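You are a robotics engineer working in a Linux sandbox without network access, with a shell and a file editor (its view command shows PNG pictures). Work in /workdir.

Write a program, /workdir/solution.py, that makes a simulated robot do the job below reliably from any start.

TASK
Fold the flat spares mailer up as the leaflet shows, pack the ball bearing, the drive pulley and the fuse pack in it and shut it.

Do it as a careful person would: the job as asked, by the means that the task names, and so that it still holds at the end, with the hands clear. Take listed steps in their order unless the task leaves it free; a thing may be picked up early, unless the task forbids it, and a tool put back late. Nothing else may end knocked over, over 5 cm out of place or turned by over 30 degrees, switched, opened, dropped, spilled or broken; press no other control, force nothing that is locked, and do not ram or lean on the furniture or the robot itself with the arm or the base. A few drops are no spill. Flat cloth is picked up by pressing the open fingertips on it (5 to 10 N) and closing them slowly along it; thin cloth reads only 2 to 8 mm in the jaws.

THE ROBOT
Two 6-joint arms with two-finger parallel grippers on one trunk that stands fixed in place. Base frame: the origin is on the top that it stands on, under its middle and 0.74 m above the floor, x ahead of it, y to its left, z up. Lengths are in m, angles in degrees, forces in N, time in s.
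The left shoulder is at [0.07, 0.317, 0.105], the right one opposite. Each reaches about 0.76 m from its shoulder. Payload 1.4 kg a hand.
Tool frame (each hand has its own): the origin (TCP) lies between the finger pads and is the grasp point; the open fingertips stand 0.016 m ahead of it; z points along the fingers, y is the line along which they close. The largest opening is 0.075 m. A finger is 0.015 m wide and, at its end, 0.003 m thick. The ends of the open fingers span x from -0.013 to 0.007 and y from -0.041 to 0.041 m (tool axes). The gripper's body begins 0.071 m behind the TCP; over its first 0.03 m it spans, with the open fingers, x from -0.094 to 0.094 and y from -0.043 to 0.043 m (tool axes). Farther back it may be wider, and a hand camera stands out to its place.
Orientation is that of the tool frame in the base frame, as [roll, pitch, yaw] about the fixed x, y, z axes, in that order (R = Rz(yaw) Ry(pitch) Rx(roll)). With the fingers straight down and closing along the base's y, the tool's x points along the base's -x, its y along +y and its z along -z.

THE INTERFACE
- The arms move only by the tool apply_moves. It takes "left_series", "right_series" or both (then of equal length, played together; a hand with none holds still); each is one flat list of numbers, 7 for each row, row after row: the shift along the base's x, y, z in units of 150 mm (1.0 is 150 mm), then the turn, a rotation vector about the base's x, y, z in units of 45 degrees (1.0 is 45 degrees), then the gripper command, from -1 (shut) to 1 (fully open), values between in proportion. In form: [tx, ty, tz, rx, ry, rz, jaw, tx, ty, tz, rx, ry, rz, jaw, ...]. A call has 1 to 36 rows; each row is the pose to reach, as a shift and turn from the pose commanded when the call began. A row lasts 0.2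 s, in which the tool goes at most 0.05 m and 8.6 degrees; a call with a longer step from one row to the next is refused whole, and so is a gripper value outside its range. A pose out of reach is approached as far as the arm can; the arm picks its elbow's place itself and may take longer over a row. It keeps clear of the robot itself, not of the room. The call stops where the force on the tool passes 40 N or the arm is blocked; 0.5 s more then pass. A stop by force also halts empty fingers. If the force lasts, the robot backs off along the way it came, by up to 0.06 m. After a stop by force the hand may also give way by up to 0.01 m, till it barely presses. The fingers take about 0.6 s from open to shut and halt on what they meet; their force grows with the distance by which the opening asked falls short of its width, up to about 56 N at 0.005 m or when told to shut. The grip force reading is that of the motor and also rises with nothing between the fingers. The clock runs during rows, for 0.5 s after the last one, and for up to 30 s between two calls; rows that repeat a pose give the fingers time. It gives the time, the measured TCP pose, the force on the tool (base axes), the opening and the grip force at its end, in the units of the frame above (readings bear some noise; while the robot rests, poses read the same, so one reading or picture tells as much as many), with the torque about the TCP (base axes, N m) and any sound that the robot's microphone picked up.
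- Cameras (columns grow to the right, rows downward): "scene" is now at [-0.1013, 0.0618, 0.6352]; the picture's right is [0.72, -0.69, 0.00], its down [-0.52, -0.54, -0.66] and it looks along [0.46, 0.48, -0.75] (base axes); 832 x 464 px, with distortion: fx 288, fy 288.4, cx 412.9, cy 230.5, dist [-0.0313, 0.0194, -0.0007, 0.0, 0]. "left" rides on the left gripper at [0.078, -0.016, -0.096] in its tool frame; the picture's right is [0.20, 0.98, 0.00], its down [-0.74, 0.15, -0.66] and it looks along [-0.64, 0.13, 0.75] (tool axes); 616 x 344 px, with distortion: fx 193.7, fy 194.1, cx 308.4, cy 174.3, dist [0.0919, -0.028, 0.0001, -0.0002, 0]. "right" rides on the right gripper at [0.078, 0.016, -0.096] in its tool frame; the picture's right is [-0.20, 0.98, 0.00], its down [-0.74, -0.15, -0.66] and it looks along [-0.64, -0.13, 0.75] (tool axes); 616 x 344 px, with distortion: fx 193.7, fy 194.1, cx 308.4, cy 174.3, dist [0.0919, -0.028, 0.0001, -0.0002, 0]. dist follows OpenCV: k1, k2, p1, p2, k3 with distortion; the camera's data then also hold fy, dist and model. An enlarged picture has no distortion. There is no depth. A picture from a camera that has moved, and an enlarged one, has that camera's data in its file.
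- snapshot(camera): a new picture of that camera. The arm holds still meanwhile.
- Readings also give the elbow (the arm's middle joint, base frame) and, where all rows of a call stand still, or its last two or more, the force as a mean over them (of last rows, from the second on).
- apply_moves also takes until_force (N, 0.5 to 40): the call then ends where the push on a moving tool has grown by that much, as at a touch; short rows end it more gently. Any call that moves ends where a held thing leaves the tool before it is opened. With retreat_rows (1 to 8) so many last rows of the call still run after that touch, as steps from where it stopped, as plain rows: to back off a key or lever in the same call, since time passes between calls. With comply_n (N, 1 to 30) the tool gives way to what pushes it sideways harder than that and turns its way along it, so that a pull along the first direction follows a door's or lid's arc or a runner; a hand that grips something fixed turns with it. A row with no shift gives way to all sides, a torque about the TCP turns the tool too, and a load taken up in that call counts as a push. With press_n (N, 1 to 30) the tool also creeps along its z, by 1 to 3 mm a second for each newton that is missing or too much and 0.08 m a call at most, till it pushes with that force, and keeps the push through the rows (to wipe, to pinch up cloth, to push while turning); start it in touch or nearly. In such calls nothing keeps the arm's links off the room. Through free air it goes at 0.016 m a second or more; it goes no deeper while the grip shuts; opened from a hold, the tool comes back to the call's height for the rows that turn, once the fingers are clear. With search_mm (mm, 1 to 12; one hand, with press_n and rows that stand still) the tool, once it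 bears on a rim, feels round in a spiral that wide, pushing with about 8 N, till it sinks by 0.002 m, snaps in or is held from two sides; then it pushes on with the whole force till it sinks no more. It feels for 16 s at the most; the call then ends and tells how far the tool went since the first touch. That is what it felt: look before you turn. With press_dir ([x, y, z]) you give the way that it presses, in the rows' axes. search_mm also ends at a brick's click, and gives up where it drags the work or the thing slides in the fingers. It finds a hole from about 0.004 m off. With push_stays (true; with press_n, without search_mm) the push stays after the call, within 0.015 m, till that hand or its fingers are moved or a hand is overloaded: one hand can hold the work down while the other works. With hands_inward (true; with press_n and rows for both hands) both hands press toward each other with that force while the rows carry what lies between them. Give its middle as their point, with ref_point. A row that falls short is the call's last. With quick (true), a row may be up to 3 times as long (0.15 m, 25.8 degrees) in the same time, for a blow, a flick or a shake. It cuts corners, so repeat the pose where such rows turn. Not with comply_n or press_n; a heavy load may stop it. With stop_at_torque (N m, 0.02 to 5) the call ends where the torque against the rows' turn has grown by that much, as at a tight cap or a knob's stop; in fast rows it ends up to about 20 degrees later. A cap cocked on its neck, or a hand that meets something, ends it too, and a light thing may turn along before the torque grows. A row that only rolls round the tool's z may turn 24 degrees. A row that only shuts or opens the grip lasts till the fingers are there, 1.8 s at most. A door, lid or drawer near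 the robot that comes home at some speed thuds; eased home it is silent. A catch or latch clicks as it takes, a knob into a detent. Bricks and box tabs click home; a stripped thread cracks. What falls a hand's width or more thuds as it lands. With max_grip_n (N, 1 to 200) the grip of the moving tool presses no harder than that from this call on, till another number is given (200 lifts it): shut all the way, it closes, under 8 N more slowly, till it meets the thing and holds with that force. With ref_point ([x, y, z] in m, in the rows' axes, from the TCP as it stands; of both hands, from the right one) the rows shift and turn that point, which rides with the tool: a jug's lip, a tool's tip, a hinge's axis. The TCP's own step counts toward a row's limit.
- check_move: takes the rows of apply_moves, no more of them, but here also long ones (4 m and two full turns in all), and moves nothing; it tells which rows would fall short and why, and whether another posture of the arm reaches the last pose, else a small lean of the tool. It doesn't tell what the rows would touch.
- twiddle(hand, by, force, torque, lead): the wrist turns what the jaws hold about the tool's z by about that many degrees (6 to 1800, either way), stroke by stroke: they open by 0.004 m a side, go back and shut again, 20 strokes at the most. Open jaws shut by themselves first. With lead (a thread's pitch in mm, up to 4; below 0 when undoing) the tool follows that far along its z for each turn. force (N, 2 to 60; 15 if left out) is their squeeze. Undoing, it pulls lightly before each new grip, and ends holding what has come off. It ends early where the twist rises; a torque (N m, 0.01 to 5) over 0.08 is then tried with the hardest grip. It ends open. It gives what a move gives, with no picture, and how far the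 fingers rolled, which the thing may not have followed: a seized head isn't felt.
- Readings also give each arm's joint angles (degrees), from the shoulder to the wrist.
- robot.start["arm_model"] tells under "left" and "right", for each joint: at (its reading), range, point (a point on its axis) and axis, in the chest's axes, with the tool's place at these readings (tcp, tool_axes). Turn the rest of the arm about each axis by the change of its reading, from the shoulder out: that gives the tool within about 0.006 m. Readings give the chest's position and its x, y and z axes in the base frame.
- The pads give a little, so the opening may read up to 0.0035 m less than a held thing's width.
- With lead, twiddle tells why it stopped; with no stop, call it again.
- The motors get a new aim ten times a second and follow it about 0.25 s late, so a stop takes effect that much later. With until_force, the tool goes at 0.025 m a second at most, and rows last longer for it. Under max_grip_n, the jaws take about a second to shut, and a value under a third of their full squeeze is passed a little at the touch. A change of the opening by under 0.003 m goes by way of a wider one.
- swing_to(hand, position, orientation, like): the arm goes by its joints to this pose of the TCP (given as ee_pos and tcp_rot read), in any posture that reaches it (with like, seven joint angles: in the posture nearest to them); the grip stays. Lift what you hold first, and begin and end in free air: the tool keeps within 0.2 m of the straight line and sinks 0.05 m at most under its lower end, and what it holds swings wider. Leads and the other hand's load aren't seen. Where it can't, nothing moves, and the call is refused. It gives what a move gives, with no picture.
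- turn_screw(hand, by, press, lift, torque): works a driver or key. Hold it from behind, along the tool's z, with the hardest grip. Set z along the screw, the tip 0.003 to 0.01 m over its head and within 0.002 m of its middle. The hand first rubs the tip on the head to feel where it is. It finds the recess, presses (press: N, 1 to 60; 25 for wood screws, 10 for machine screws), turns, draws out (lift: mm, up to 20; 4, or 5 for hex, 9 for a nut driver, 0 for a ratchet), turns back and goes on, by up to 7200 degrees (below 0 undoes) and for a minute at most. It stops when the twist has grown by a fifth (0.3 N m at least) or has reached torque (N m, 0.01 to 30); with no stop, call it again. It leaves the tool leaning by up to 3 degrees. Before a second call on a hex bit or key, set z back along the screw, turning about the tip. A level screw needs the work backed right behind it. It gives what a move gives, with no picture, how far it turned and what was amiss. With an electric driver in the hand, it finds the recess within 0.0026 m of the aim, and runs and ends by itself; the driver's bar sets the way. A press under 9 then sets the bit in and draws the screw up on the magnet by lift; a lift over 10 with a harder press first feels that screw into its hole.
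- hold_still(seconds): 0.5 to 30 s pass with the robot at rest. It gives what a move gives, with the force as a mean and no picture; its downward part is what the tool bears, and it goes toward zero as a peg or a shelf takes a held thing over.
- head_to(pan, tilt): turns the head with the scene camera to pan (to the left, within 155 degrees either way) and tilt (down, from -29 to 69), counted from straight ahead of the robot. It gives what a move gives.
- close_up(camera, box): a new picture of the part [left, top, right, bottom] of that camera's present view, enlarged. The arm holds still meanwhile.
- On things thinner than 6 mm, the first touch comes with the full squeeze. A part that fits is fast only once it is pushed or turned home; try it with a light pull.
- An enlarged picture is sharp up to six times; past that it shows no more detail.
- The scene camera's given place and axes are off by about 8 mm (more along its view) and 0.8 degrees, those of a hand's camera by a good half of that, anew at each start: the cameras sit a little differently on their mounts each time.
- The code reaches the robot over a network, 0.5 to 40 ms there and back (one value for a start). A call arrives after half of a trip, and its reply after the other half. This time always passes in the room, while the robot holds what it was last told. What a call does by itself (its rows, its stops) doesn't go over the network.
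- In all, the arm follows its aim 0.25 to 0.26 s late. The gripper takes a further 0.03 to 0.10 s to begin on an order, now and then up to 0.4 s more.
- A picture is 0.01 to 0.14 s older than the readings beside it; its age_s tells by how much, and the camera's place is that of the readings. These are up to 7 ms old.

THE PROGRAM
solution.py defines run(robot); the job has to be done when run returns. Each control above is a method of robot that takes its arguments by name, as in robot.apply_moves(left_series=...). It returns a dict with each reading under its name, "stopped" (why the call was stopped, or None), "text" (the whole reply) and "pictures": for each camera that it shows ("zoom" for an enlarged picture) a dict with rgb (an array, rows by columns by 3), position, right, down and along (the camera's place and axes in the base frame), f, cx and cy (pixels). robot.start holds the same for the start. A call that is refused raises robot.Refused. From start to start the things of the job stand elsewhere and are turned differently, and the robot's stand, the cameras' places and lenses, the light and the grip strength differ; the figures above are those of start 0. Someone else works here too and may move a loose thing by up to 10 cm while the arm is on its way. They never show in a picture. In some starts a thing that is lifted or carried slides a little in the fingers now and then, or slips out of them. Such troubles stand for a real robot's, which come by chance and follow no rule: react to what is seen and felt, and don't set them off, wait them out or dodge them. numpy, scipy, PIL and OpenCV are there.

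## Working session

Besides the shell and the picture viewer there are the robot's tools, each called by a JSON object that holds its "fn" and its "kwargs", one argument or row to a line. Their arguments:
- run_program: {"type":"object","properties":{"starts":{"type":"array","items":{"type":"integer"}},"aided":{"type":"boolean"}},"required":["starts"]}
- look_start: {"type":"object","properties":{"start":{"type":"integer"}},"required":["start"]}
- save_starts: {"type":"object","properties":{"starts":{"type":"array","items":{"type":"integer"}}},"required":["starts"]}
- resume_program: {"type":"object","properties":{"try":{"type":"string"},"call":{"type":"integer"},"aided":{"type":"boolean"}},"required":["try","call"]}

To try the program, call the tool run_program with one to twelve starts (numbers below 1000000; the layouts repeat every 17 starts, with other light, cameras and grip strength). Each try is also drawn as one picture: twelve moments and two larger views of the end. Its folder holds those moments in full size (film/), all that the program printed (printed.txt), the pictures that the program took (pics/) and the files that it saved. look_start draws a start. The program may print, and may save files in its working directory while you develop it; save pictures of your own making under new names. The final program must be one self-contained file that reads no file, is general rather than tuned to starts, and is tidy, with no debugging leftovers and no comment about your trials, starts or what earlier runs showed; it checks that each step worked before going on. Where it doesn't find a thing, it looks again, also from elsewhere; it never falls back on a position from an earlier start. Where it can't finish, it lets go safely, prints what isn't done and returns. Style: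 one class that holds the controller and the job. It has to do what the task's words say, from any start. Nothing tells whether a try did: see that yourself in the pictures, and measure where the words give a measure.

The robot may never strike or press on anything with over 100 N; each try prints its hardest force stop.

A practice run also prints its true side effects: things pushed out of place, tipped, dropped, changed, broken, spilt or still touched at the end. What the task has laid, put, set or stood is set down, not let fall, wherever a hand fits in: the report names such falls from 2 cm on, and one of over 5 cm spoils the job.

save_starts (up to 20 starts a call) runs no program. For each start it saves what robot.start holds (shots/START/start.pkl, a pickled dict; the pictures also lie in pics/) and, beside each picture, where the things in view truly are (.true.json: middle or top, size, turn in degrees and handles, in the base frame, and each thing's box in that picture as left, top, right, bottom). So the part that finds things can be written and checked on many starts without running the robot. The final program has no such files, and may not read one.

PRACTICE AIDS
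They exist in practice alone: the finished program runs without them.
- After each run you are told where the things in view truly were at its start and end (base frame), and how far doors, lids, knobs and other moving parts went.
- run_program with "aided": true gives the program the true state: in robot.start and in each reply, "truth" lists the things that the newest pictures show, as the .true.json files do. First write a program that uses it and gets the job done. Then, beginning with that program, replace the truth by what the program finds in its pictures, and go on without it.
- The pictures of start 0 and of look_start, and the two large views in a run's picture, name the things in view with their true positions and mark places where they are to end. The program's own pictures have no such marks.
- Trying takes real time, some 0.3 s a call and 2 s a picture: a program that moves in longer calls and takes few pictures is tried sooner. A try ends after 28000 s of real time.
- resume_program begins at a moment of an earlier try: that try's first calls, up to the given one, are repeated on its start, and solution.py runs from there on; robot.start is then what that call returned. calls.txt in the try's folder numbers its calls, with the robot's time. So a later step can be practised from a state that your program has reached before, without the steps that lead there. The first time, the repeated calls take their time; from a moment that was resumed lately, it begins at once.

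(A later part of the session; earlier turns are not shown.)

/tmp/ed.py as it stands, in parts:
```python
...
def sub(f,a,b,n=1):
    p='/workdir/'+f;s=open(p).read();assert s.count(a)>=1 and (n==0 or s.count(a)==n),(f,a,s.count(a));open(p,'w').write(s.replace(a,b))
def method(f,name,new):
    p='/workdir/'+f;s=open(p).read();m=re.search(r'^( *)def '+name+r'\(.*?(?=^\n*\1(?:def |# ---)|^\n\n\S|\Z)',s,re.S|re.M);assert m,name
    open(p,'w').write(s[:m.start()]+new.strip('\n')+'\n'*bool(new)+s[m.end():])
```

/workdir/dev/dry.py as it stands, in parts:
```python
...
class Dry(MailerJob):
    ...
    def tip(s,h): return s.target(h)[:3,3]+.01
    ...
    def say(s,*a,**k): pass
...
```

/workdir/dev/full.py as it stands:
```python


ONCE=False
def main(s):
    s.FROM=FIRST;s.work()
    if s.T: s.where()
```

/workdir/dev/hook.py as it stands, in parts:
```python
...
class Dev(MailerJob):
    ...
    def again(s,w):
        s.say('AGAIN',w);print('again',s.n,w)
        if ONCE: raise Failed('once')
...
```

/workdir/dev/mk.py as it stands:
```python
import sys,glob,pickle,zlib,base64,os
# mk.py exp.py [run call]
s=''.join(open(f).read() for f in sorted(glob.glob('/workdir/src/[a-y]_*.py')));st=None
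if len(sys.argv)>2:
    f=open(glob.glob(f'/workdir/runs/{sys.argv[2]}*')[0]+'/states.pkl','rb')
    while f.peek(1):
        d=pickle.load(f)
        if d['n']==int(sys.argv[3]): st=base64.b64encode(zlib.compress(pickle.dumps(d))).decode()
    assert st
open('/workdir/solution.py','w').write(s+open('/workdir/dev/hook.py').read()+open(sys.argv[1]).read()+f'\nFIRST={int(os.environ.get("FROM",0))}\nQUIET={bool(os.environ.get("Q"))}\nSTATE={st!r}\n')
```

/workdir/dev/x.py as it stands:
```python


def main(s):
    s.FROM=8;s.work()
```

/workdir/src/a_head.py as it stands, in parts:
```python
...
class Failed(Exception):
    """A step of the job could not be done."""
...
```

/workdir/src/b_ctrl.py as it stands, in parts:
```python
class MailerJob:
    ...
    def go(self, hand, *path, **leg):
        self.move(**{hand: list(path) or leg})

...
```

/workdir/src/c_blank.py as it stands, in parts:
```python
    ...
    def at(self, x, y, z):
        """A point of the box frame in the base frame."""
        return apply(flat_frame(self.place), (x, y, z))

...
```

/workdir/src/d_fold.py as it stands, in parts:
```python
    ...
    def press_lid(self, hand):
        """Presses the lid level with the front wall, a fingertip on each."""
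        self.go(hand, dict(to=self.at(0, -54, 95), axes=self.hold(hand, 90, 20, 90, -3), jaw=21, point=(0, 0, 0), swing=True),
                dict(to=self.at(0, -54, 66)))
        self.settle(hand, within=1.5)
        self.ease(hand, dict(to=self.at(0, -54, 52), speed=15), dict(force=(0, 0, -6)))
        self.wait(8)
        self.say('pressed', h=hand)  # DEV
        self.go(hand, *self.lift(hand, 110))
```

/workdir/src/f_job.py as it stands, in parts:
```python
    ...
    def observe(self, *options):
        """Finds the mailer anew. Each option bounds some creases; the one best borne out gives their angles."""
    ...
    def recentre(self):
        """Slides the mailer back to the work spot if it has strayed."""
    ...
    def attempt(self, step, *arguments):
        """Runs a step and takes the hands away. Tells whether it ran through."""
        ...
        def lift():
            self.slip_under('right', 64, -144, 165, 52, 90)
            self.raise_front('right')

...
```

```bash
cd /workdir; python3 - <<'E'
exec(open('/workdir/dev/ed.py').read())
f='src/f_job.py'
method(f,'shut','''
    def lid_is_down(self):
        down = dict(back=(85, 89), lid=(82, 95), flap=(85, 92))
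        sprung = [dict(back=(34, 56), lid=(lid, lid + 12), flap=(74, 76)) for lid in range(0, 60, 12)]
        return self.observe(down, *sprung) is down

    def shut(self):
        self.WATCH = ('back', 'lid', 'flap', 'left side', 'right side')  # DEV
        down = False
        for tries in range(4):
            if tries: self.again('shut')  # DEV
            if not down:
                self.recentre()
                self.attempt(self.shut_lid, 'right')
                if not self.lid_is_down():
                    continue
            pressed = self.attempt(self.press_lid, 'right')
            down = self.lid_is_down()
            if pressed and down:
                return
        raise Failed('the lid does not stay shut')
''')
sub('src/d_fold.py',"""        self.say('pressed', h=hand)  # DEV
        self.go(hand, *self.lift(hand, 110))""","""        self.say('pressed', h=hand)  # DEV
        if self.tip(hand)[2] > 58:
            raise Failed('the lid does not go down level')
        self.go(hand, dict(to=self.at(0, -54, 64), force=(0, 0, 0), speed=10))
        self.go(hand, *self.lift(hand, 110))""")
E
cat src/c_bench.py src/c_blank.py; cat dev/margin.py | head -40; Q=1 python3 dev/mk.py dev/x.py 081_start17 503 && python3 dev/dry.py dev/x.py 081_start17 503 2>&1 | tail -20 | cut -c1-200; python3 dev/margin.py dev/all.py 280,15,-90 2>&1 | tail -5 | cut -c1-600
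```

```text
    # ------------------------------------------------------------ the bench and the parts

    def outlooks(self):
        """Gives one camera after another to look over the bench with: the head, past each arm in turn, then the hands."""
        self.rest()
        for pan in (HEAD_POSE['pan'], 55, -50):
            self.turn_head(pan, HEAD_POSE['tilt'])
            yield 'scene'
        for hand, side in SIDE.items():
            self.go(hand, to=vec(250, 100 * side, 125), axes=pointing(65 * side, 15, 65 * side), swing=True)
            self.turn_head(-50 * side, 48)
            yield 'scene'
            self.rest(hand)
        for hand, side in SIDE.items():
            for turn in (0, 35 * side, -35 * side):
                self.go(hand, to=ARM_BASE[hand] + rot(z=turn) @ (215, 0, 30), axes=pointing(turn), jaw=0, swing=True)
                yield hand
            self.rest(hand)

    def see_part(self, name, view, near, floor=0.0, within=3.5):
        """Takes a part's place from a near or enlarged picture, if that shows it whole."""
        found = find_part(view, name, square_grid(near, 150, 1.0), floor)
        self.note('see', name, *found[:1])  # DEV
        if found and found[0][0] < within:
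            self.parts[name] = found[0][1]
            return True
        return False

    def spot_parts(self, camera):
        """Takes a closer look at whatever has the colour of a missing part."""
        view = self.overview if camera == 'scene' else self.look(camera)
        for name in [name for name in PARTS if name not in self.parts]:
            tried = []
            for _, place in find_part(view, name, square_grid(vec(250, 0), 850, 2.5)):
                if len(tried) < 3 and all(norm((place - other)[:2]) > 50 for other in tried):
                    tried.append(place)
                    closer = self.look_at(apply(flat_frame(place), circle(75, 9))) if camera == 'scene' else view
                    if self.see_part(name, closer, place):
                        break

    def survey(self):
        """Finds the blank and the parts, and maps the bench's edges and what stands on it."""
        plans = []
        for camera in self.outlooks():
            if camera == 'scene':
                if self.place is None:
                    self.locate_blank()
                plan = plan_view(self.overview, MAP_GRID, 0)
                hidden = arm_shadow(self.overview, {hand: self.joints(hand) for hand in HANDS})
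                plans.append((plan, (distance_from(plan.sum(-1) == 0) > 12) & ~hidden))
            self.spot_parts(camera)
            if len(plans) == 5 and len(self.parts) == len(PARTS):
                break
        self.rest()
        self.turn_head(**HEAD_POSE)
        if self.place is None:
            raise Failed('the flat mailer is not to be seen')
        from_blank = distance_from(footprint(apply(flat_frame(self.place), OUTLINE)))
        from_parts = distance_from(footprint(*[apply(flat_frame(place), circle(30, 0)) for place in self.parts.values()]))
        self.bare = bare_bench(plans, abs(from_blank - 32) < 20)
        corners = MAP_GRID[self.bare]
        bench = footprint(corners[ConvexHull(corners).vertices])
        self.inland = distance_from(~bench) - distance_from(bench)
        clutter = np.any([seen for _, seen in plans], 0) & ~self.bare
        clutter &= (self.inland > 12) & (from_blank > 20) & (from_parts > 35)
        self.clear = distance_from(distance_from(~clutter) > 10) - 10

    def seek_part(self, name):
        self.parts.pop(name, None)
        for camera in self.outlooks():
            self.spot_parts(camera)
            if name in self.parts:
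                break
        self.rest()
        self.turn_head(**HEAD_POSE)
        if name not in self.parts:
            raise Failed(f'the {name} is not to be seen')

    def grip_room(self, hand, name, spot, axes):
        """How much room a hand has at a part on the bench: to its joints' ends, itself, the mast and other things."""
        pose = frame((*spot[:2], 4), axes)
        bulk = apply(pose, [(94, 0, -110), (6, 52, -90), (6, -52, -90), (-94, 52, -90), (-94, -52, -90), (-44, 0, -240)])
        fingers = apply(pose, [(x, y, 0) for x in (-20, 6) for y in (-45, 45)])[:, :2]
        return min(3 * self.room(hand, [dict(to=pose[:3, 3] + (0, 0, z), axes=axes) for z in (0, 80)]),
                   norm((bulk - ARM_BASE[hand])[:, :2]).min() - 60,
                   norm(bulk[:, None] - np.linspace(*MAST, 12)).min() - 45,
                   on_map(self.clear, bulk) + 5,
                   *[2 * norm(fingers - place[:2]).min() - 60 for other, place in self.parts.items() if other != name])

    def best_grip(self, name, spot, hands, leans, turns=range(0, 360, 20)):
        """The room, hand, turn and lean of the best grip on a part that lies at this spot."""
        def merit(room, hand, turn, lean):
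            outward = spot[:2] - ARM_BASE[hand][:2]
            return (min(room, 40) + min(room, 80) / 10 - lean / 2 - norm(outward) / 30
                    - abs(wrap(turn - heading(outward))) / 20)

        grips = [(self.grip_room(hand, name, spot, pointing(turn, lean, turn)), hand, turn, lean)
                 for hand in hands for turn in turns for lean in leans]
        for room, hand, turn, lean in sorted(grips, key=lambda grip: -merit(*grip))[:10]:
            way_down = [dict(to=vec(*spot[:2], z), axes=pointing(turn, lean, turn)) for z in (80, 0)]
            if self.passable(hand, self.home(hand), *way_down):
                return room, hand, turn, lean
        return -np.inf, hand, turn, lean

    def pick_up(self, name, floor=0.0):
        """Grips a part, upright if it can, and lifts it a little. Gives the hand and its lean."""
        square, first = name == 'fuse pack', self.parts[name]
        turns = first[2] + vec(0, 180) if square else range(0, 360, 20)
        room, hand, turn, lean = self.best_grip(name, first, HANDS, [0], turns)
        if room < 12:
            room, hand, turn, lean = self.best_grip(name, first, HANDS, (0, 12, 24, 36), turns)
        self.say('pick', name, first, room, hand, turn, lean)  # DEV
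        if room < -10:
            raise Failed(f'the {name} is out of reach')

        def above(height):
            x, y, yaw = self.parts[name]
            twist = turn + square * wrap(2 * (yaw - first[2])) / 2
            return dict(to=vec(x, y, floor + height), axes=pointing(twist, lean, twist))

        self.go(hand, **above(80), jaw=OPEN, point=GRIP_POINT, swing=True)
        for height in (34, 4):
            self.settle(hand, within=2)
            if not self.angles['front'] and height > 4:
                self.sight_blank(hand)
            if not self.see_part(name, self.look(hand), first, floor, within=5):
                del self.parts[name]
                raise Failed(f'the {name} is no longer there')
            if norm((self.parts[name] - first)[:2]) > 40:
                raise Failed(f'the {name} has moved')
            self.go(hand, above(self.target(hand)[2, 3] - floor), above(height))
        self.go(hand, dict(rows=1), dict(jaw=0, rows=7), dict(rows=2))
        self.say('gripped', self.parts[name], self.tip(hand), self.opening(hand))  # DEV
        self.check_grip(hand, name)
        self.carrying = hand
        self.go(hand, above(40))
        return hand, lean

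    def check_grip(self, hand, name):
        if abs(self.opening(hand) - PARTS[name]['width']) > 9:
            self.parts.pop(name)
            raise Failed(f'the {name} is not in the fingers')

    def set_down(self, hand, name, spot, axes):
        """Lowers the held part onto a spot, allowing for how it sits in the fingers, and lets go."""
        height = self.target(hand)[2, 3]
        self.settle(hand, within=2)
        self.check_grip(hand, name)
        tip, slid = self.tip(hand), 0.0
        if self.see_part(name, self.look(hand), tip, tip[2] - 4):
            slid = np.clip((self.parts[name] - tip)[:2] @ axes[:2, 0], -12, 12)
        self.say('slid', slid)  # DEV
        aim = spot - slid * axes[:, 0] * (1, 1, 0)
        self.go(hand, dict(to=vec(*aim[:2], height)), dict(to=aim + (0, 0, 14)),
                dict(to=aim + (0, 0, 3), force=(0, 0, -1), speed=25), dict(rows=2))
        self.carrying = None
        self.parts[name] = vec(*spot[:2], heading(axes[:, 0]))
        self.go(hand, dict(jaw=PARTS[name]['width'] + 9, rows=5), dict(rows=3), *self.lift(hand, 80))

    def park(self, name, hand, lean, from_work):
        """Sets the held part down on bare bench, clear of the work and within easy reach."""
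        reach = norm(MAP_GRID - ARM_BASE[hand][:2])
        room = np.min([from_work - 45, self.inland - 50, self.clear - 70, distance_from(~self.bare) - 15, reach - 160,
                       350 - reach, norm(MAP_GRID) - 135, MAP_GRID[..., 0] - 10,
                       *[norm(MAP_GRID - place[:2]) - 85 for other, place in self.parts.items() if other != name]], 0)
        merit = np.minimum(room, 15) - norm(MAP_GRID - self.parts[name][:2]) / 60
        choices = []
        for _ in range(6):
            spot = MAP_GRID.reshape(-1, 2)[merit.argmax()]
            grip_room, _, turn, _ = self.best_grip(name, spot, [hand], [lean])
            choices.append((merit.max() + min(grip_room, 25), *spot, turn))
            merit[norm(MAP_GRID - spot) < 50] = -np.inf
        _, x, y, turn = max(choices)
        self.say('park', max(choices))  # DEV
        self.swing_round(hand, to=vec(x, y, 45), axes=pointing(turn, lean, turn))
        self.set_down(hand, name, vec(x, y, 0), pointing(turn, lean, turn))

    def put_in(self, name):
        """Sets a part into the tray. A leaning hand doesn't fit in, so it only brings the part nearer."""
        hand, lean = self.pick_up(name)
        if lean:
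            return self.park(name, hand, lean, distance_from(footprint(apply(flat_frame(self.place), circle(190, 0)))))
        x, y, turn = PARTS[name]['slot']
        axes = self.hold(hand, turn)
        near = norm((self.parts[name] - self.at(0, 40, 0))[:2]) < 280
        self.go(hand, *self.lift(hand, 80 if near else 40))
        self.swing_round(hand, to=self.at(150 * SIDE[hand], 0, 80), axes=axes)
        self.go(hand, dict(to=self.at(x, y, 78), swing=True), dict(to=self.at(x, y, 62)))
        self.set_down(hand, name, self.at(x, y, CARD), axes)
    # ------------------------------------------------------------ the flat blank

    def at(self, x, y, z):
        """A point of the box frame in the base frame."""
        return apply(flat_frame(self.place), (x, y, z))

    def in_box(self, point):
        return apply(np.linalg.inv(flat_frame(self.place)), point)

    def toward(self, x, y, z):
        return rot(z=self.place[2]) @ vec(x, y, z)

    def hold(self, hand, turn=0.0, lean=0.0, toward=90.0, tilt=0.0):
        """Tool axes against the box: headings count from the lid's side round to the other hand's.

        `tilt` then swings the fingers toward the lid.
        """
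        side = SIDE[hand]
        return rot(z=self.place[2]) @ rot(x=tilt) @ rot(z=90) @ pointing(side * turn, lean, side * toward)

    def arms_offset(self):
        """How far the place where the head sees the hands at work lies from where their motors tell."""
        spot = vec(*WORK_SPOT[:2], 20)
        return np.mean([spot - forward(hand, self.solve(hand, spot, pointing(0, 20, 90 * SIDE[hand])))[:3, 3]
                        for hand in HANDS], 0) * (1, 1, 0)

    def drag_blank(self):
        """Slides and turns the blank under the fingertips to the work spot."""
        for _ in range(16):
            if not self.locate_blank():
                raise Failed('the blank is not to be seen')
            middle = apply(flat_frame(self.place), BLANK_MIDDLE)
            shift = apply(flat_frame(self.spot), BLANK_MIDDLE) + self.arms_offset() - middle
            turn = wrap(self.spot[2] - self.place[2])
            self.say('drag', shift, turn)  # DEV
            if norm(shift) < 12 and abs(turn) < 4:
                return
            turn /= np.ceil(abs(turn) / 72 + 1e-6)
            for share in (1, 0.5, 0) if norm(shift) < 90 else (0,):
                tracks = self.drag_tracks(middle, shift, share * turn)
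                if len(tracks) == 2:
                    break
            self.attempt(self.drag_along, tracks)
        raise Failed('the blank would not come to the work spot')

    def drag_tracks(self, middle, shift, turn):
        """For each hand that can follow it, the track of a spot on its side of the blank."""
        on_card = distance_from(~footprint(apply(flat_frame(self.place), OUTLINE)))

        def tracks_round(centre, span):
            tracks = {}
            for hand in HANDS:
                spot = centre + rot(z=-turn / 2) @ vec(0, -span * SIDE[hand], 0)
                track = [middle + share * shift + rot(z=share * turn) @ (spot - middle)
                         for share in np.linspace(0, 1, 7)]
                axes = pointing(20 * SIDE[hand], 15, 75 * SIDE[hand])
                reach = norm((track - ARM_BASE[hand])[:, :2])
                if (on_map(on_card, spot) > 14 and on_map(self.inland, track) > 20 and 140 < reach.min()
                        and reach.max() < 480 and self.room(hand, [dict(to=p, axes=axes) for p in track]) > 8):
                    tracks[hand] = track, axes
            return tracks

        grips = sorted(((self.at(x, y, CARD), span, abs(x)) for x in (-40, 0, 40) for y in range(-55, 200, 15)
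                        for span in (100, 80)), key=lambda grip: abs(grip[0][0] - 270) - 3 * grip[1] + grip[2])
        tracks = max((tracks_round(*grip[:2]) for grip in grips), key=len)
        if not tracks and not turn:
            raise Failed('the blank is out of reach')
        return tracks

    def drag_along(self, tracks):
        self.move(**{hand: dict(to=track[0] + (0, 0, 55), axes=axes, swing=True)
                     for hand, (track, axes) in tracks.items()})
        if not all([self.sight_blank(hand) for hand in tracks]):
            return
        paths = {}
        for hand, (track, _) in tracks.items():
            pulls = [2.8 * unit(b - a) + (0, 0, -5) for a, b in zip(track, track[1:])]
            paths[hand] = [dict(to=track[0] + (0, 0, 12), jaw=0, swing=True), dict(to=track[0], speed=25),
                           dict(force=(0, 0, -5), rows=2), dict(force=pulls[0])]
            paths[hand] += [dict(to=p, force=pull) for p, pull in zip(track[1:], pulls)] + [dict(rows=2)]
        self.move(**paths)
        for _ in range(3):
            behind = {hand: (track[-1] - self.tip(hand)) * (1, 1, 0) for hand, (track, _) in tracks.items()}
            if max(map(norm, behind.values())) < 4:
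                break
            self.move(**{hand: dict(to=self.target(hand)[:3, 3] + gap.clip(-15, 15)) for hand, gap in behind.items()})
        self.move(**{hand: dict(to=self.tip(hand), force=(0, 0, -3)) for hand in tracks})

    def calibrate(self):
        """Learns both arms' errors by looking at the blank from poses like those of the work."""
        self.sightings = {hand: [] for hand in HANDS}
        for x, y, z, *hold in CALIBRATION_POSES:
            self.move(**{hand: dict(to=self.at(SIDE[hand] * x, y, z), axes=self.hold(hand, *hold), jaw=0, swing=True)
                         for hand in HANDS})
            self.settle(*HANDS, within=9)
            for hand in HANDS:
                self.sight_blank(hand)
        if min(len(self.sightings[hand]) for hand in HANDS) < 5:
            raise Failed('the hand cameras do not make out the blank')
        self.rest()

# margin.py x.py place... : least joint margin of each step for nominal arms
exec(open('/workdir/dev/env.py').read());W=dict;ONCE=True;L='left'
jm=joint_margin;joint_margin=lambda q:jm(q)+(99 if sys._getframe(1).f_code.co_name=='leg' else 0)
class Dry(MailerJob):
    def __init__(s,st):
        s.angles=dict.fromkeys(CREASES,0.);s.trim={h:np.zeros((2,6)) for h in HANDS};s.__dict__.update(st);s.M={};s.clicks=0;s.t=0
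        s.errors={h:np.zeros(18) for h in HANDS}
    def call(s,c,**k): s.t+=k.get('seconds',0)
    def settle(s,*a,**k): pass
    def joints(s,h): return s.aim[h]
    def tip(s,h): return s.target(h)[:3,3]+.01
    def opening(s,h): return max(2.5,s.jaw[h])
    def send(s,rows):
        f=sys._getframe();N=[]
        while f.f_code.co_name!='main': N.append(f.f_code.co_name);f=f.f_back
        N=[n for n in N if n not in('send','move','go','ease','insist','step','<lambda>','pinch_fold')] or ['main']
        for h in rows:
            q=min((q for q,_ in rows[h]),key=jm);k=(N[-1][-5:]+'.'+N[0].replace('_','')[:7],h[0]);m=np.minimum(q-JOINT_MIN,JOINT_MAX-q)
            s.M[k]=min(s.M.get(k,(99,0)),(round(m.min()),int(m.argmin()+1)*int(np.sign(q[m.argmin()]-(90 if m.argmin()==2 else 0)))))
        s.t+=.2*len(rows[h])+.5
    def say(s,*a,**k): pass
    note=pic=true=tie=say
    def observe(s,r={},*o):
        s.clicks=2
        if 'back' in r and 'lid' not in r: s.angles.update(back=41 if 'flap' in r else 34,lid=0)
        return r
    def recentre(s): pass
    def attempt(s,f,*a): f(*a);s.rest();return True
    def ease(s,h,*p): s.go(h,*p)
    def tang(s): return s.angles
exec(open(sys.argv[1]).read())
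for p in sys.argv[2:]:
    s=Dry(states('020')[82]);s.place=vec(*eval(p));main(s)
    print(p,f't={s.t:.0f}',' '.join(f'{k[0]}:{k[1]}{v[0]}(j{v[1]})' for k,v in s.M.items() if v[0]<9))
hold_down {'l':[-92,-48,50]} lf:lw=0 lf:ls=2
ease {'r':[48,-30,90]} rf:flap=1
ease {'r':[0,-54,52]} rf:top=3 rf:inner=3
The mailer is folded, packed and shut.
dry time 68
280,15,-90 t=685 _ears.foldear:l6(j6) _ears.foldear:r7(j-6) front.slipund:r7(j3)
```

```bash
cd /workdir; Q=1 python3 dev/mk.py dev/full.py
```

```text
(no output)
```

{"fn": "run_program", "kwargs": {
  "starts": [4,5,8,9,12,13,14,15,16,18,20,28],
  "aided": true
}}

```text
start 4: the program ran to its end; ended at 1093 s after 460 calls; force stops 0; side effects: none; picture: runs/083_start4/film.png
truly, at the start (base frame, m): flat spares mailer middle [0.258, 0.089, 0.002], turned -12.0 degrees; ball bearing middle [0.223, 0.487, 0.009], turned 112.0 degrees; flat spares mailer inside top [0.258, 0.09, 0.003], turned -12.0 degrees; drive pulley middle [0.384, -0.153, 0.009], turned -179.0 degrees; fuse pack middle [0.193, 0.609, 0.009], turned 1.0 degrees; flat spares mailer right lid wing middle [0.398, 0.248, 0.002], turned to 0.0 degrees (shut 90.0, open 0.0); flat spares mailer lid flap middle [0.312, 0.348, 0.002], turned to 0.0 degrees (shut 90.0, open 0.0); flat spares mailer lid middle [0.295, 0.266, 0.002], turned to -0.0 degrees (shut 90.0, open 0.0); flat spares mailer right back ear middle [0.39, 0.156, 0.002], turned to 0.0 degrees (shut 90.0, open 0.0); flat spares mailer back wall middle [0.277, 0.18, 0.002], turned to -0.0 degrees (shut 90.0, open 0.0); flat spares mailer left lid wing middle [0.193, 0.29, 0.002], turned to 0.0 degrees (shut 90.0, open 0.0); flat spares mailer right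 side middle [0.371, 0.065, 0.002], turned to 0.0 degrees (shut 90.0, open 0.0); flat spares mailer left back ear middle [0.164, 0.203, 0.002], turned to 0.0 degrees (shut 90.0, open 0.0); flat spares mailer right front ear middle [0.352, -0.028, 0.002], turned to -0.0 degrees (shut 90.0, open 0.0); flat spares mailer inner wall middle [0.228, -0.056, 0.002], turned to 0.0 degrees (shut 90.0, open 0.0); flat spares mailer left side middle [0.145, 0.112, 0.002], turned to 0.0 degrees (shut 90.0, open 0.0)
truly, at the end (base frame, m): flat spares mailer middle [0.28, 0.021, 0.002], turned -91.0 degrees; ball bearing middle [0.263, 0.061, 0.012], turned 70.0 degrees; flat spares mailer inside top [0.282, 0.021, 0.003], turned -91.0 degrees; drive pulley middle [0.266, -0.02, 0.012], turned 0.0 degrees; fuse pack middle [0.311, 0.021, 0.012], turned -91.0 degrees; flat spares mailer left side middle [0.282, 0.113, 0.026], turned to 89.8 degrees (shut 90.0, open 0.0); flat spares mailer left lid wing middle [0.287, 0.109, 0.028], turned to 87.8 degrees (shut 90.0, open 0.0); flat spares mailer left back ear middle [0.347, 0.084, 0.026], turned to 89.4 degrees (shut 90.0, open 0.0); flat spares mailer right side middle [0.279, -0.071, 0.026], turned to 89.8 degrees (shut 90.0, open 0.0); flat spares mailer right lid wing middle [0.284, -0.067, 0.028], turned to 87.8 degrees (shut 90.0, open 0.0); flat spares mailer right back ear middle [0.345, -0.045, 0.026], turned to 89.5 degrees (shut 90.0, open 0.0); flat spares mailer lid middle [0.287, 0.021, 0.046], turned to 95.4 degrees (shut 90.0, open 0.0); flat spares mailer wall top middle [0.214, 0.022, 0.05], turned to 81.3 degrees (shut 90.0, open 0.0); flat spares mailer inner wall middle [0.218, 0.022, 0.027], turned to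 97.7 degrees (shut 90.0, open 0.0); flat spares mailer lid flap middle [0.223, 0.022, 0.023], turned to 84.3 degrees (shut 90.0, open 0.0); flat spares mailer front wall middle [0.211, 0.022, 0.026], turned to 89.5 degrees (shut 90.0, open 0.0)
truly, parts that move: flat spares mailer right lid wing turns from 90 (shut) to 0 (open) degrees: 0 at the start, 0 to 144.9 on the way, 87.8 at the end; flat spares mailer lid flap turns from 90 (shut) to 0 (open) degrees: 0 at the start, -2.4 to 124.8 on the way, 84.3 at the end; flat spares mailer lid turns from 90 (shut) to 0 (open) degrees: -0 at the start, -1.4 to 95.4 on the way, 95.4 at the end; flat spares mailer right back ear turns from 90 (shut) to 0 (open) degrees: 0 at the start, -30.6 to 156.3 on the way, 89.5 at the end; flat spares mailer back wall turns from 90 (shut) to 0 (open) degrees: -0 at the start, -0.9 to 87.6 on the way, 87.6 at the end; flat spares mailer left lid wing turns from 90 (shut) to 0 (open) degrees: 0 at the start, 0 to 145.3 on the way, 87.8 at the end; flat spares mailer right side turns from 90 (shut) to 0 (open) degrees: 0 at the start, -0.1 to 147.4 on the way, 89.8 at the end; flat spares mailer left back ear turns from 90 (shut) to 0 (open) degrees: 0 at the start, -29 to 156 on the way, 89.4 at the end
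The mailer is folded, packed and shut.

start 5: the program ran to its end; ended at 1447 s after 579 calls; force stops 0; side effects: none; picture: runs/083_start5/film.png
truly, at the start (base frame, m): flat spares mailer middle [0.223, 0.298, 0.002], turned 98.0 degrees; ball bearing middle [0.293, 0.485, 0.009], turned -24.0 degrees; flat spares mailer inside top [0.222, 0.298, 0.003], turned 98.0 degrees; drive pulley middle [0.34, 0.026, 0.009], turned 76.0 degrees; fuse pack middle [0.4, 0.509, 0.009], turned 132.0 degrees; leaflet middle [0.048, 0.646, 0.133], turned 94.0 degrees; flat spares mailer right side middle [0.208, 0.412, 0.002], turned to 0.0 degrees (shut 90.0, open 0.0); flat spares mailer right front ear middle [0.302, 0.425, 0.002], turned to -0.0 degrees (shut 90.0, open 0.0); flat spares mailer right back ear middle [0.116, 0.4, 0.002], turned to 0.0 degrees (shut 90.0, open 0.0); flat spares mailer right lid wing middle [0.027, 0.377, 0.002], turned to 0.0 degrees (shut 90.0, open 0.0); flat spares mailer front wall middle [0.316, 0.31, 0.002], turned to -0.0 degrees (shut 90.0, open 0.0); flat spares mailer back wall middle [0.131, 0.285, 0.002], turned to -0.0 degrees (shut 90.0, open 0.0); flat spares mailer wall top middle [0.343, 0.314, 0.002], turned to -0.0 degrees (shut 90.0, open 0.0); flat spares mailer inner wall middle [0.369, 0.318, 0.002], turned to -0.0 degrees (shut 90.0, open 0.0); flat spares mailer lid middle [0.044, 0.274, 0.002], turned to -0.0 degrees (shut 90.0, open 0.0); flat spares mailer lid flap middle [-0.039, 0.262, 0.002], turned to 0.0 degrees (shut 90.0, open 0.0)
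truly, at the end (base frame, m): flat spares mailer middle [0.148, 0.118, 0.002], turned -71.0 degrees; ball bearing middle [0.122, 0.147, 0.012], turned -45.0 degrees; flat spares mailer inside top [0.15, 0.119, 0.003], turned -71.0 degrees; drive pulley middle [0.148, 0.07, 0.012], turned 31.0 degrees; fuse pack middle [0.181, 0.13, 0.012], turned -71.0 degrees; flat spares mailer left lid wing middle [0.266, 0.258, 0.063], turned to 68.7 degrees (shut 90.0, open 0.0); flat spares mailer lid flap middle [0.344, 0.186, 0.108], turned to 68.5 degrees (shut 90.0, open 0.0); flat spares mailer lid middle [0.304, 0.172, 0.048], turned to 34.9 degrees (shut 90.0, open 0.0); flat spares mailer left back ear middle [0.188, 0.201, 0.026], turned to 91.7 degrees (shut 90.0, open 0.0); flat spares mailer back wall middle [0.236, 0.149, 0.004], turned to 5.8 degrees (shut 90.0, open 0.0); flat spares mailer left side middle [0.118, 0.205, 0.026], turned to 89.6 degrees (shut 90.0, open 0.0); flat spares mailer right lid wing middle [0.324, 0.085, 0.064], turned to 84.5 degrees (shut 90.0, open 0.0); flat spares mailer right back ear middle [0.23, 0.078, 0.026], turned to 91.7 degrees (shut 90.0, open 0.0); flat spares mailer wall top middle [0.086, 0.097, 0.05], turned to 81.3 degrees (shut 90.0, open 0.0); flat spares mailer inner wall middle [0.089, 0.098, 0.027], turned to 97.7 degrees (shut 90.0, open 0.0); flat spares mailer front wall middle [0.082, 0.096, 0.026], turned to 89.5 degrees (shut 90.0, open 0.0)
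truly, parts that move: flat spares mailer right side turns from 90 (shut) to 0 (open) degrees: 0 at the start, 0 to 157.9 on the way, 89.8 at the end; flat spares mailer right front ear turns from 90 (shut) to 0 (open) degrees: -0 at the start, -69.1 to 156.8 on the way, 89.6 at the end; flat spares mailer right back ear turns from 90 (shut) to 0 (open) degrees: 0 at the start, -69.1 to 155.9 on the way, 91.7 at the end; flat spares mailer right lid wing turns from 90 (shut) to 0 (open) degrees: 0 at the start, 0 to 142.7 on the way, 84.5 at the end; flat spares mailer front wall turns from 90 (shut) to 0 (open) degrees: -0 at the start, -0.1 to 90.7 on the way, 89.5 at the end; flat spares mailer back wall turns from 90 (shut) to 0 (open) degrees: -0 at the start, -0.9 to 90.6 on the way, 5.8 at the end; flat spares mailer wall top turns from 90 (shut) to 0 (open) degrees: -0 at the start, -0.3 to 84.3 on the way, 81.3 at the end; flat spares mailer inner wall turns from 90 (shut) to 0 (open) degrees: -0 at the start, -0 to 139.7 on the way, 97.7 at the end
again 477 shut
again 515 shut
again 564 shut
A step was cut short: a hand fell short of its path
Stopped: the lid does not stay shut. Not done: shutting the lid.

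start 8: the program ran to its end; ended at 1253 s after 571 calls; force stops 0; side effects: none; picture: runs/083_start8/film.png
truly, at the start (base frame, m): flat spares mailer middle [0.293, 0.279, 0.002], turned 105.0 degrees; ball bearing middle [0.299, 0.454, 0.009], turned 9.0 degrees; flat spares mailer inside top [0.291, 0.279, 0.003], turned 105.0 degrees; drive pulley middle [0.297, 0.049, 0.009], turned -166.0 degrees; fuse pack middle [0.437, 0.499, 0.009], turned 85.0 degrees; leaflet middle [0.051, 0.662, 0.133], turned 89.0 degrees; flat spares mailer right side middle [0.264, 0.391, 0.002], turned to 0.0 degrees (shut 90.0, open 0.0); flat spares mailer right back ear middle [0.174, 0.368, 0.002], turned to 0.0 degrees (shut 90.0, open 0.0); flat spares mailer right front ear middle [0.356, 0.415, 0.002], turned to -0.0 degrees (shut 90.0, open 0.0); flat spares mailer right lid wing middle [0.088, 0.334, 0.002], turned to 0.0 degrees (shut 90.0, open 0.0); flat spares mailer back wall middle [0.203, 0.256, 0.002], turned to -0.0 degrees (shut 90.0, open 0.0); flat spares mailer front wall middle [0.383, 0.303, 0.002], turned to -0.0 degrees (shut 90.0, open 0.0); flat spares mailer wall top middle [0.41, 0.31, 0.002], turned to -0.0 degrees (shut 90.0, open 0.0); flat spares mailer inner wall middle [0.436, 0.317, 0.002], turned to -0.0 degrees (shut 90.0, open 0.0); flat spares mailer lid middle [0.117, 0.234, 0.002], turned to -0.0 degrees (shut 90.0, open 0.0)
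truly, at the end (base frame, m): flat spares mailer middle [0.284, 0.005, 0.002], turned -92.0 degrees; ball bearing middle [0.269, 0.045, 0.012], turned -73.0 degrees; flat spares mailer inside top [0.286, 0.005, 0.003], turned -92.0 degrees; drive pulley middle [0.264, -0.031, 0.012], turned -126.0 degrees; fuse pack middle [0.315, 0.006, 0.012], turned 88.0 degrees; flat spares mailer left side middle [0.288, 0.097, 0.026], turned to 89.8 degrees (shut 90.0, open 0.0); flat spares mailer left lid wing middle [0.293, 0.092, 0.028], turned to 87.8 degrees (shut 90.0, open 0.0); flat spares mailer right side middle [0.28, -0.086, 0.026], turned to 89.8 degrees (shut 90.0, open 0.0); flat spares mailer right lid wing middle [0.285, -0.083, 0.028], turned to 87.8 degrees (shut 90.0, open 0.0); flat spares mailer left front ear middle [0.221, 0.07, 0.026], turned to 89.6 degrees (shut 90.0, open 0.0); flat spares mailer left back ear middle [0.352, 0.067, 0.026], turned to 89.4 degrees (shut 90.0, open 0.0); flat spares mailer right front ear middle [0.215, -0.055, 0.026], turned to 89.6 degrees (shut 90.0, open 0.0); flat spares mailer right back ear middle [0.347, -0.062, 0.026], turned to 89.4 degrees (shut 90.0, open 0.0); flat spares mailer lid middle [0.291, 0.005, 0.046], turned to 95.4 degrees (shut 90.0, open 0.0); flat spares mailer wall top middle [0.218, 0.008, 0.05], turned to 83.1 degrees (shut 90.0, open 0.0); flat spares mailer inner wall middle [0.222, 0.008, 0.027], turned to 96.0 degrees (shut 90.0, open 0.0)
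truly, parts that move: flat spares mailer right side turns from 90 (shut) to 0 (open) degrees: 0 at the start, 0 to 152.9 on the way, 89.8 at the end; flat spares mailer right back ear turns from 90 (shut) to 0 (open) degrees: 0 at the start, -52.4 to 156.7 on the way, 89.4 at the end; flat spares mailer right front ear turns from 90 (shut) to 0 (open) degrees: -0 at the start, -52.5 to 157.2 on the way, 89.6 at the end; flat spares mailer right lid wing turns from 90 (shut) to 0 (open) degrees: 0 at the start, 0 to 143.6 on the way, 87.8 at the end; flat spares mailer back wall turns from 90 (shut) to 0 (open) degrees: -0 at the start, -0.9 to 87.5 on the way, 87.5 at the end; flat spares mailer front wall turns from 90 (shut) to 0 (open) degrees: -0 at the start, -0 to 90.7 on the way, 89.4 at the end; flat spares mailer wall top turns from 90 (shut) to 0 (open) degrees: -0 at the start, -0.1 to 85.2 on the way, 83.1 at the end; flat spares mailer inner wall turns from 90 (shut) to 0 (open) degrees: -0 at the start, -0 to 138.6 on the way, 96 at the end
A step was cut short: the drive pulley has moved
A step was cut short: stopped in row 11 (left hand): the held thing left the tool; the commanded pose is now the measured one
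A step was cut short: the drive pulley is no longer there
The mailer is folded, packed and shut.

start 9: the program ran to its end; ended at 1153 s after 488 calls; force stops 0; side effects: none; picture: runs/083_start9/film.png
truly, at the start (base frame, m): flat spares mailer middle [0.214, 0.222, 0.002], turned 77.0 degrees; ball bearing middle [0.241, 0.473, 0.009], turned -59.0 degrees; flat spares mailer inside top [0.212, 0.222, 0.003], turned 77.0 degrees; drive pulley middle [0.399, 0.029, 0.009], turned 111.0 degrees; fuse pack middle [0.333, 0.463, 0.009], turned -168.0 degrees; leaflet middle [-0.007, 0.663, 0.133], turned 85.0 degrees; flat spares mailer right back ear middle [0.151, 0.355, 0.002], turned to 0.0 degrees (shut 90.0, open 0.0); flat spares mailer right lid wing middle [0.059, 0.366, 0.002], turned to 0.0 degrees (shut 90.0, open 0.0); flat spares mailer right side middle [0.241, 0.334, 0.002], turned to 0.0 degrees (shut 90.0, open 0.0); flat spares mailer right front ear middle [0.333, 0.312, 0.002], turned to -0.0 degrees (shut 90.0, open 0.0); flat spares mailer back wall middle [0.123, 0.243, 0.002], turned to -0.0 degrees (shut 90.0, open 0.0); flat spares mailer lid middle [0.038, 0.264, 0.002], turned to -0.0 degrees (shut 90.0, open 0.0); flat spares mailer left front ear middle [0.28, 0.087, 0.002], turned to -0.0 degrees (shut 90.0, open 0.0); flat spares mailer lid flap middle [-0.044, 0.283, 0.002], turned to 0.0 degrees (shut 90.0, open 0.0)
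truly, at the end (base frame, m): flat spares mailer middle [0.289, 0.021, 0.002], turned -94.0 degrees; ball bearing middle [0.275, 0.064, 0.012], turned -81.0 degrees; flat spares mailer inside top [0.291, 0.021, 0.003], turned -94.0 degrees; drive pulley middle [0.274, -0.012, 0.012], turned -110.0 degrees; fuse pack middle [0.321, 0.022, 0.012], turned 86.0 degrees; flat spares mailer left side middle [0.295, 0.113, 0.026], turned to 89.7 degrees (shut 90.0, open 0.0); flat spares mailer left lid wing middle [0.299, 0.109, 0.028], turned to 87.8 degrees (shut 90.0, open 0.0); flat spares mailer left front ear middle [0.227, 0.088, 0.026], turned to 89.6 degrees (shut 90.0, open 0.0); flat spares mailer right side middle [0.283, -0.07, 0.026], turned to 90.0 degrees (shut 90.0, open 0.0); flat spares mailer left back ear middle [0.359, 0.082, 0.026], turned to 89.4 degrees (shut 90.0, open 0.0); flat spares mailer right lid wing middle [0.288, -0.066, 0.028], turned to 87.8 degrees (shut 90.0, open 0.0); flat spares mailer wall top middle [0.223, 0.026, 0.05], turned to 82.8 degrees (shut 90.0, open 0.0); flat spares mailer right front ear middle [0.219, -0.037, 0.026], turned to 89.6 degrees (shut 90.0, open 0.0); flat spares mailer lid middle [0.296, 0.021, 0.046], turned to 95.2 degrees (shut 90.0, open 0.0); flat spares mailer inner wall middle [0.227, 0.025, 0.027], turned to 96.3 degrees (shut 90.0, open 0.0); flat spares mailer front wall middle [0.22, 0.026, 0.026], turned to 89.4 degrees (shut 90.0, open 0.0)
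truly, parts that move: flat spares mailer right back ear turns from 90 (shut) to 0 (open) degrees: 0 at the start, -69.7 to 156.3 on the way, 92 at the end; flat spares mailer right lid wing turns from 90 (shut) to 0 (open) degrees: 0 at the start, 0 to 142.4 on the way, 87.8 at the end; flat spares mailer right side turns from 90 (shut) to 0 (open) degrees: 0 at the start, -0.1 to 158 on the way, 90 at the end; flat spares mailer right front ear turns from 90 (shut) to 0 (open) degrees: -0 at the start, -69.7 to 156.8 on the way, 89.6 at the end; flat spares mailer back wall turns from 90 (shut) to 0 (open) degrees: -0 at the start, -0.9 to 87.8 on the way, 87.8 at the end; flat spares mailer lid turns from 90 (shut) to 0 (open) degrees: -0 at the start, -1.2 to 95.2 on the way, 95.2 at the end; flat spares mailer left front ear turns from 90 (shut) to 0 (open) degrees: -0 at the start, -27.9 to 157.7 on the way, 89.6 at the end; flat spares mailer lid flap turns from 90 (shut) to 0 (open) degrees: 0 at the start, -3.9 to 125.5 on the way, 84.5 at the end
A step was cut short: the fuse pack has moved
The mailer is folded, packed and shut.

start 12: the program ran to its end; ended at 422 s after 246 calls; force stops 0; side effects: none; picture: runs/083_start12/film.png
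truly, at the start (base frame, m): flat spares mailer middle [0.16, 0.082, 0.002], turned -65.0 degrees; ball bearing middle [0.043, -0.106, 0.009], turned -71.0 degrees; flat spares mailer inside top [0.162, 0.083, 0.003], turned -65.0 degrees; drive pulley middle [0.002, 0.481, 0.009], turned -38.0 degrees; fuse pack middle [0.145, -0.188, 0.009], turned -38.0 degrees; flat spares mailer lid flap middle [0.399, 0.196, 0.002], turned to 0.0 degrees (shut 90.0, open 0.0); leaflet middle [0.454, -0.246, 0.133], turned -88.0 degrees; flat spares mailer left lid wing middle [0.281, 0.256, 0.002], turned to 0.0 degrees (shut 90.0, open 0.0); flat spares mailer lid middle [0.324, 0.16, 0.002], turned to -0.0 degrees (shut 90.0, open 0.0); flat spares mailer left back ear middle [0.194, 0.226, 0.002], turned to 0.0 degrees (shut 90.0, open 0.0); flat spares mailer right lid wing middle [0.371, 0.066, 0.002], turned to 0.0 degrees (shut 90.0, open 0.0); flat spares mailer back wall middle [0.244, 0.122, 0.002], turned to -0.0 degrees (shut 90.0, open 0.0); parts carton middle [0.487, 0.53, 0.032], turned -90.0 degrees; parts bin middle [0.475, 0.53, 0.038], turned -92.0 degrees; flat spares mailer right side middle [0.21, -0.022, 0.002], turned to 0.0 degrees (shut 90.0, open 0.0); flat spares mailer right back ear middle [0.293, 0.018, 0.002], turned to 0.0 degrees (shut 90.0, open 0.0)
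truly, at the end (base frame, m): flat spares mailer middle [0.281, 0.036, 0.002], turned -84.0 degrees; ball bearing middle [0.239, -0.398, 0.009], turned -161.0 degrees; flat spares mailer inside top [0.283, 0.036, 0.003], turned -84.0 degrees; drive pulley middle [0.002, 0.481, 0.009], turned -38.0 degrees; fuse pack middle [0.145, -0.188, 0.009], turned -38.0 degrees; flat spares mailer left side middle [0.272, 0.134, 0.025], turned to 73.2 degrees (shut 90.0, open 0.0); leaflet middle [0.478, -0.297, 0.133], turned -97.0 degrees; flat spares mailer left front ear middle [0.178, 0.132, 0.022], turned to -14.9 degrees (shut 90.0, open 0.0); flat spares mailer left back ear middle [0.362, 0.15, 0.022], turned to -16.3 degrees (shut 90.0, open 0.0); flat spares mailer right front ear middle [0.203, -0.084, 0.023], turned to -35.4 degrees (shut 90.0, open 0.0); flat spares mailer right side middle [0.291, -0.059, 0.025], turned to 82.1 degrees (shut 90.0, open 0.0); flat spares mailer right back ear middle [0.381, -0.063, 0.023], turned to -29.8 degrees (shut 90.0, open 0.0); flat spares mailer left lid wing middle [0.454, 0.158, 0.002], turned to 0.2 degrees (shut 90.0, open 0.0); flat spares mailer front wall middle [0.189, 0.027, 0.002], turned to 0.1 degrees (shut 90.0, open 0.0); flat spares mailer back wall middle [0.374, 0.045, 0.002], turned to -0.0 degrees (shut 90.0, open 0.0); flat spares mailer wall top middle [0.161, 0.024, 0.002], turned to -0.0 degrees (shut 90.0, open 0.0)
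truly, parts that move: flat spares mailer lid flap turns from 90 (shut) to 0 (open) degrees: 0 at the start, 0 to 0.3 on the way, 0.3 at the end; flat spares mailer left lid wing turns from 90 (shut) to 0 (open) degrees: 0 at the start, 0 to 0.2 on the way, 0.2 at the end; flat spares mailer lid turns from 90 (shut) to 0 (open) degrees: -0 at the start, -0.1 to 0.1 on the way, 0 at the end; flat spares mailer left back ear turns from 90 (shut) to 0 (open) degrees: 0 at the start, -43.9 to 0.2 on the way, -16.3 at the end; flat spares mailer right lid wing turns from 90 (shut) to 0 (open) degrees: 0 at the start, 0 to 0.4 on the way, 0.4 at the end; flat spares mailer back wall turns from 90 (shut) to 0 (open) degrees: -0 at the start, -0.3 to 1.3 on the way, -0 at the end; flat spares mailer right side turns from 90 (shut) to 0 (open) degrees: 0 at the start, 0 to 158.1 on the way, 82.1 at the end; flat spares mailer right back ear turns from 90 (shut) to 0 (open) degrees: 0 at the start, -69.4 to 0.7 on the way, -29.8 at the end
A step was cut short: stopped in row 10 (right hand): the held thing left the tool; the commanded pose is now the measured one
A step was cut short: the fingers missed the right back ear
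again 224 ['right back ear']
A step was cut short: the fingers missed the right back ear
again 234 ['right back ear']
A step was cut short: the fingers missed the right back ear
Stopped: the right back ear does not stay folded. Not done: the ears, the front wall, the back wall and the flap, the wings, packing the parts, shutting the lid.

start 13: the program ran to its end; ended at 400 s after 227 calls; force stops 0; side effects: none; picture: runs/083_start13/film.png
truly, at the start (base frame, m): flat spares mailer middle [0.223, 0.242, 0.002], turned 95.0 degrees; ball bearing middle [0.364, 0.515, 0.009], turned -45.0 degrees; flat spares mailer inside top [0.221, 0.242, 0.003], turned 95.0 degrees; drive pulley middle [0.414, 0.117, 0.009], turned 46.0 degrees; fuse pack middle [0.282, 0.604, 0.009], turned -65.0 degrees; flat spares mailer inner wall middle [0.37, 0.255, 0.002], turned to -0.0 degrees (shut 90.0, open 0.0); flat spares mailer wall top middle [0.343, 0.253, 0.002], turned to -0.0 degrees (shut 90.0, open 0.0); flat spares mailer front wall middle [0.316, 0.25, 0.002], turned to -0.0 degrees (shut 90.0, open 0.0); flat spares mailer right front ear middle [0.307, 0.366, 0.002], turned to -0.0 degrees (shut 90.0, open 0.0); flat spares mailer left front ear middle [0.328, 0.135, 0.002], turned to -0.0 degrees (shut 90.0, open 0.0); flat spares mailer right side middle [0.213, 0.357, 0.002], turned to 0.0 degrees (shut 90.0, open 0.0); flat spares mailer left side middle [0.233, 0.127, 0.002], turned to 0.0 degrees (shut 90.0, open 0.0); flat spares mailer back wall middle [0.13, 0.234, 0.002], turned to -0.0 degrees (shut 90.0, open 0.0); flat spares mailer left back ear middle [0.141, 0.119, 0.002], turned to 0.0 degrees (shut 90.0, open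 0.0); flat spares mailer lid middle [0.042, 0.226, 0.002], turned to -0.0 degrees (shut 90.0, open 0.0); flat spares mailer right lid wing middle [0.03, 0.33, 0.002], turned to 0.0 degrees (shut 90.0, open 0.0)
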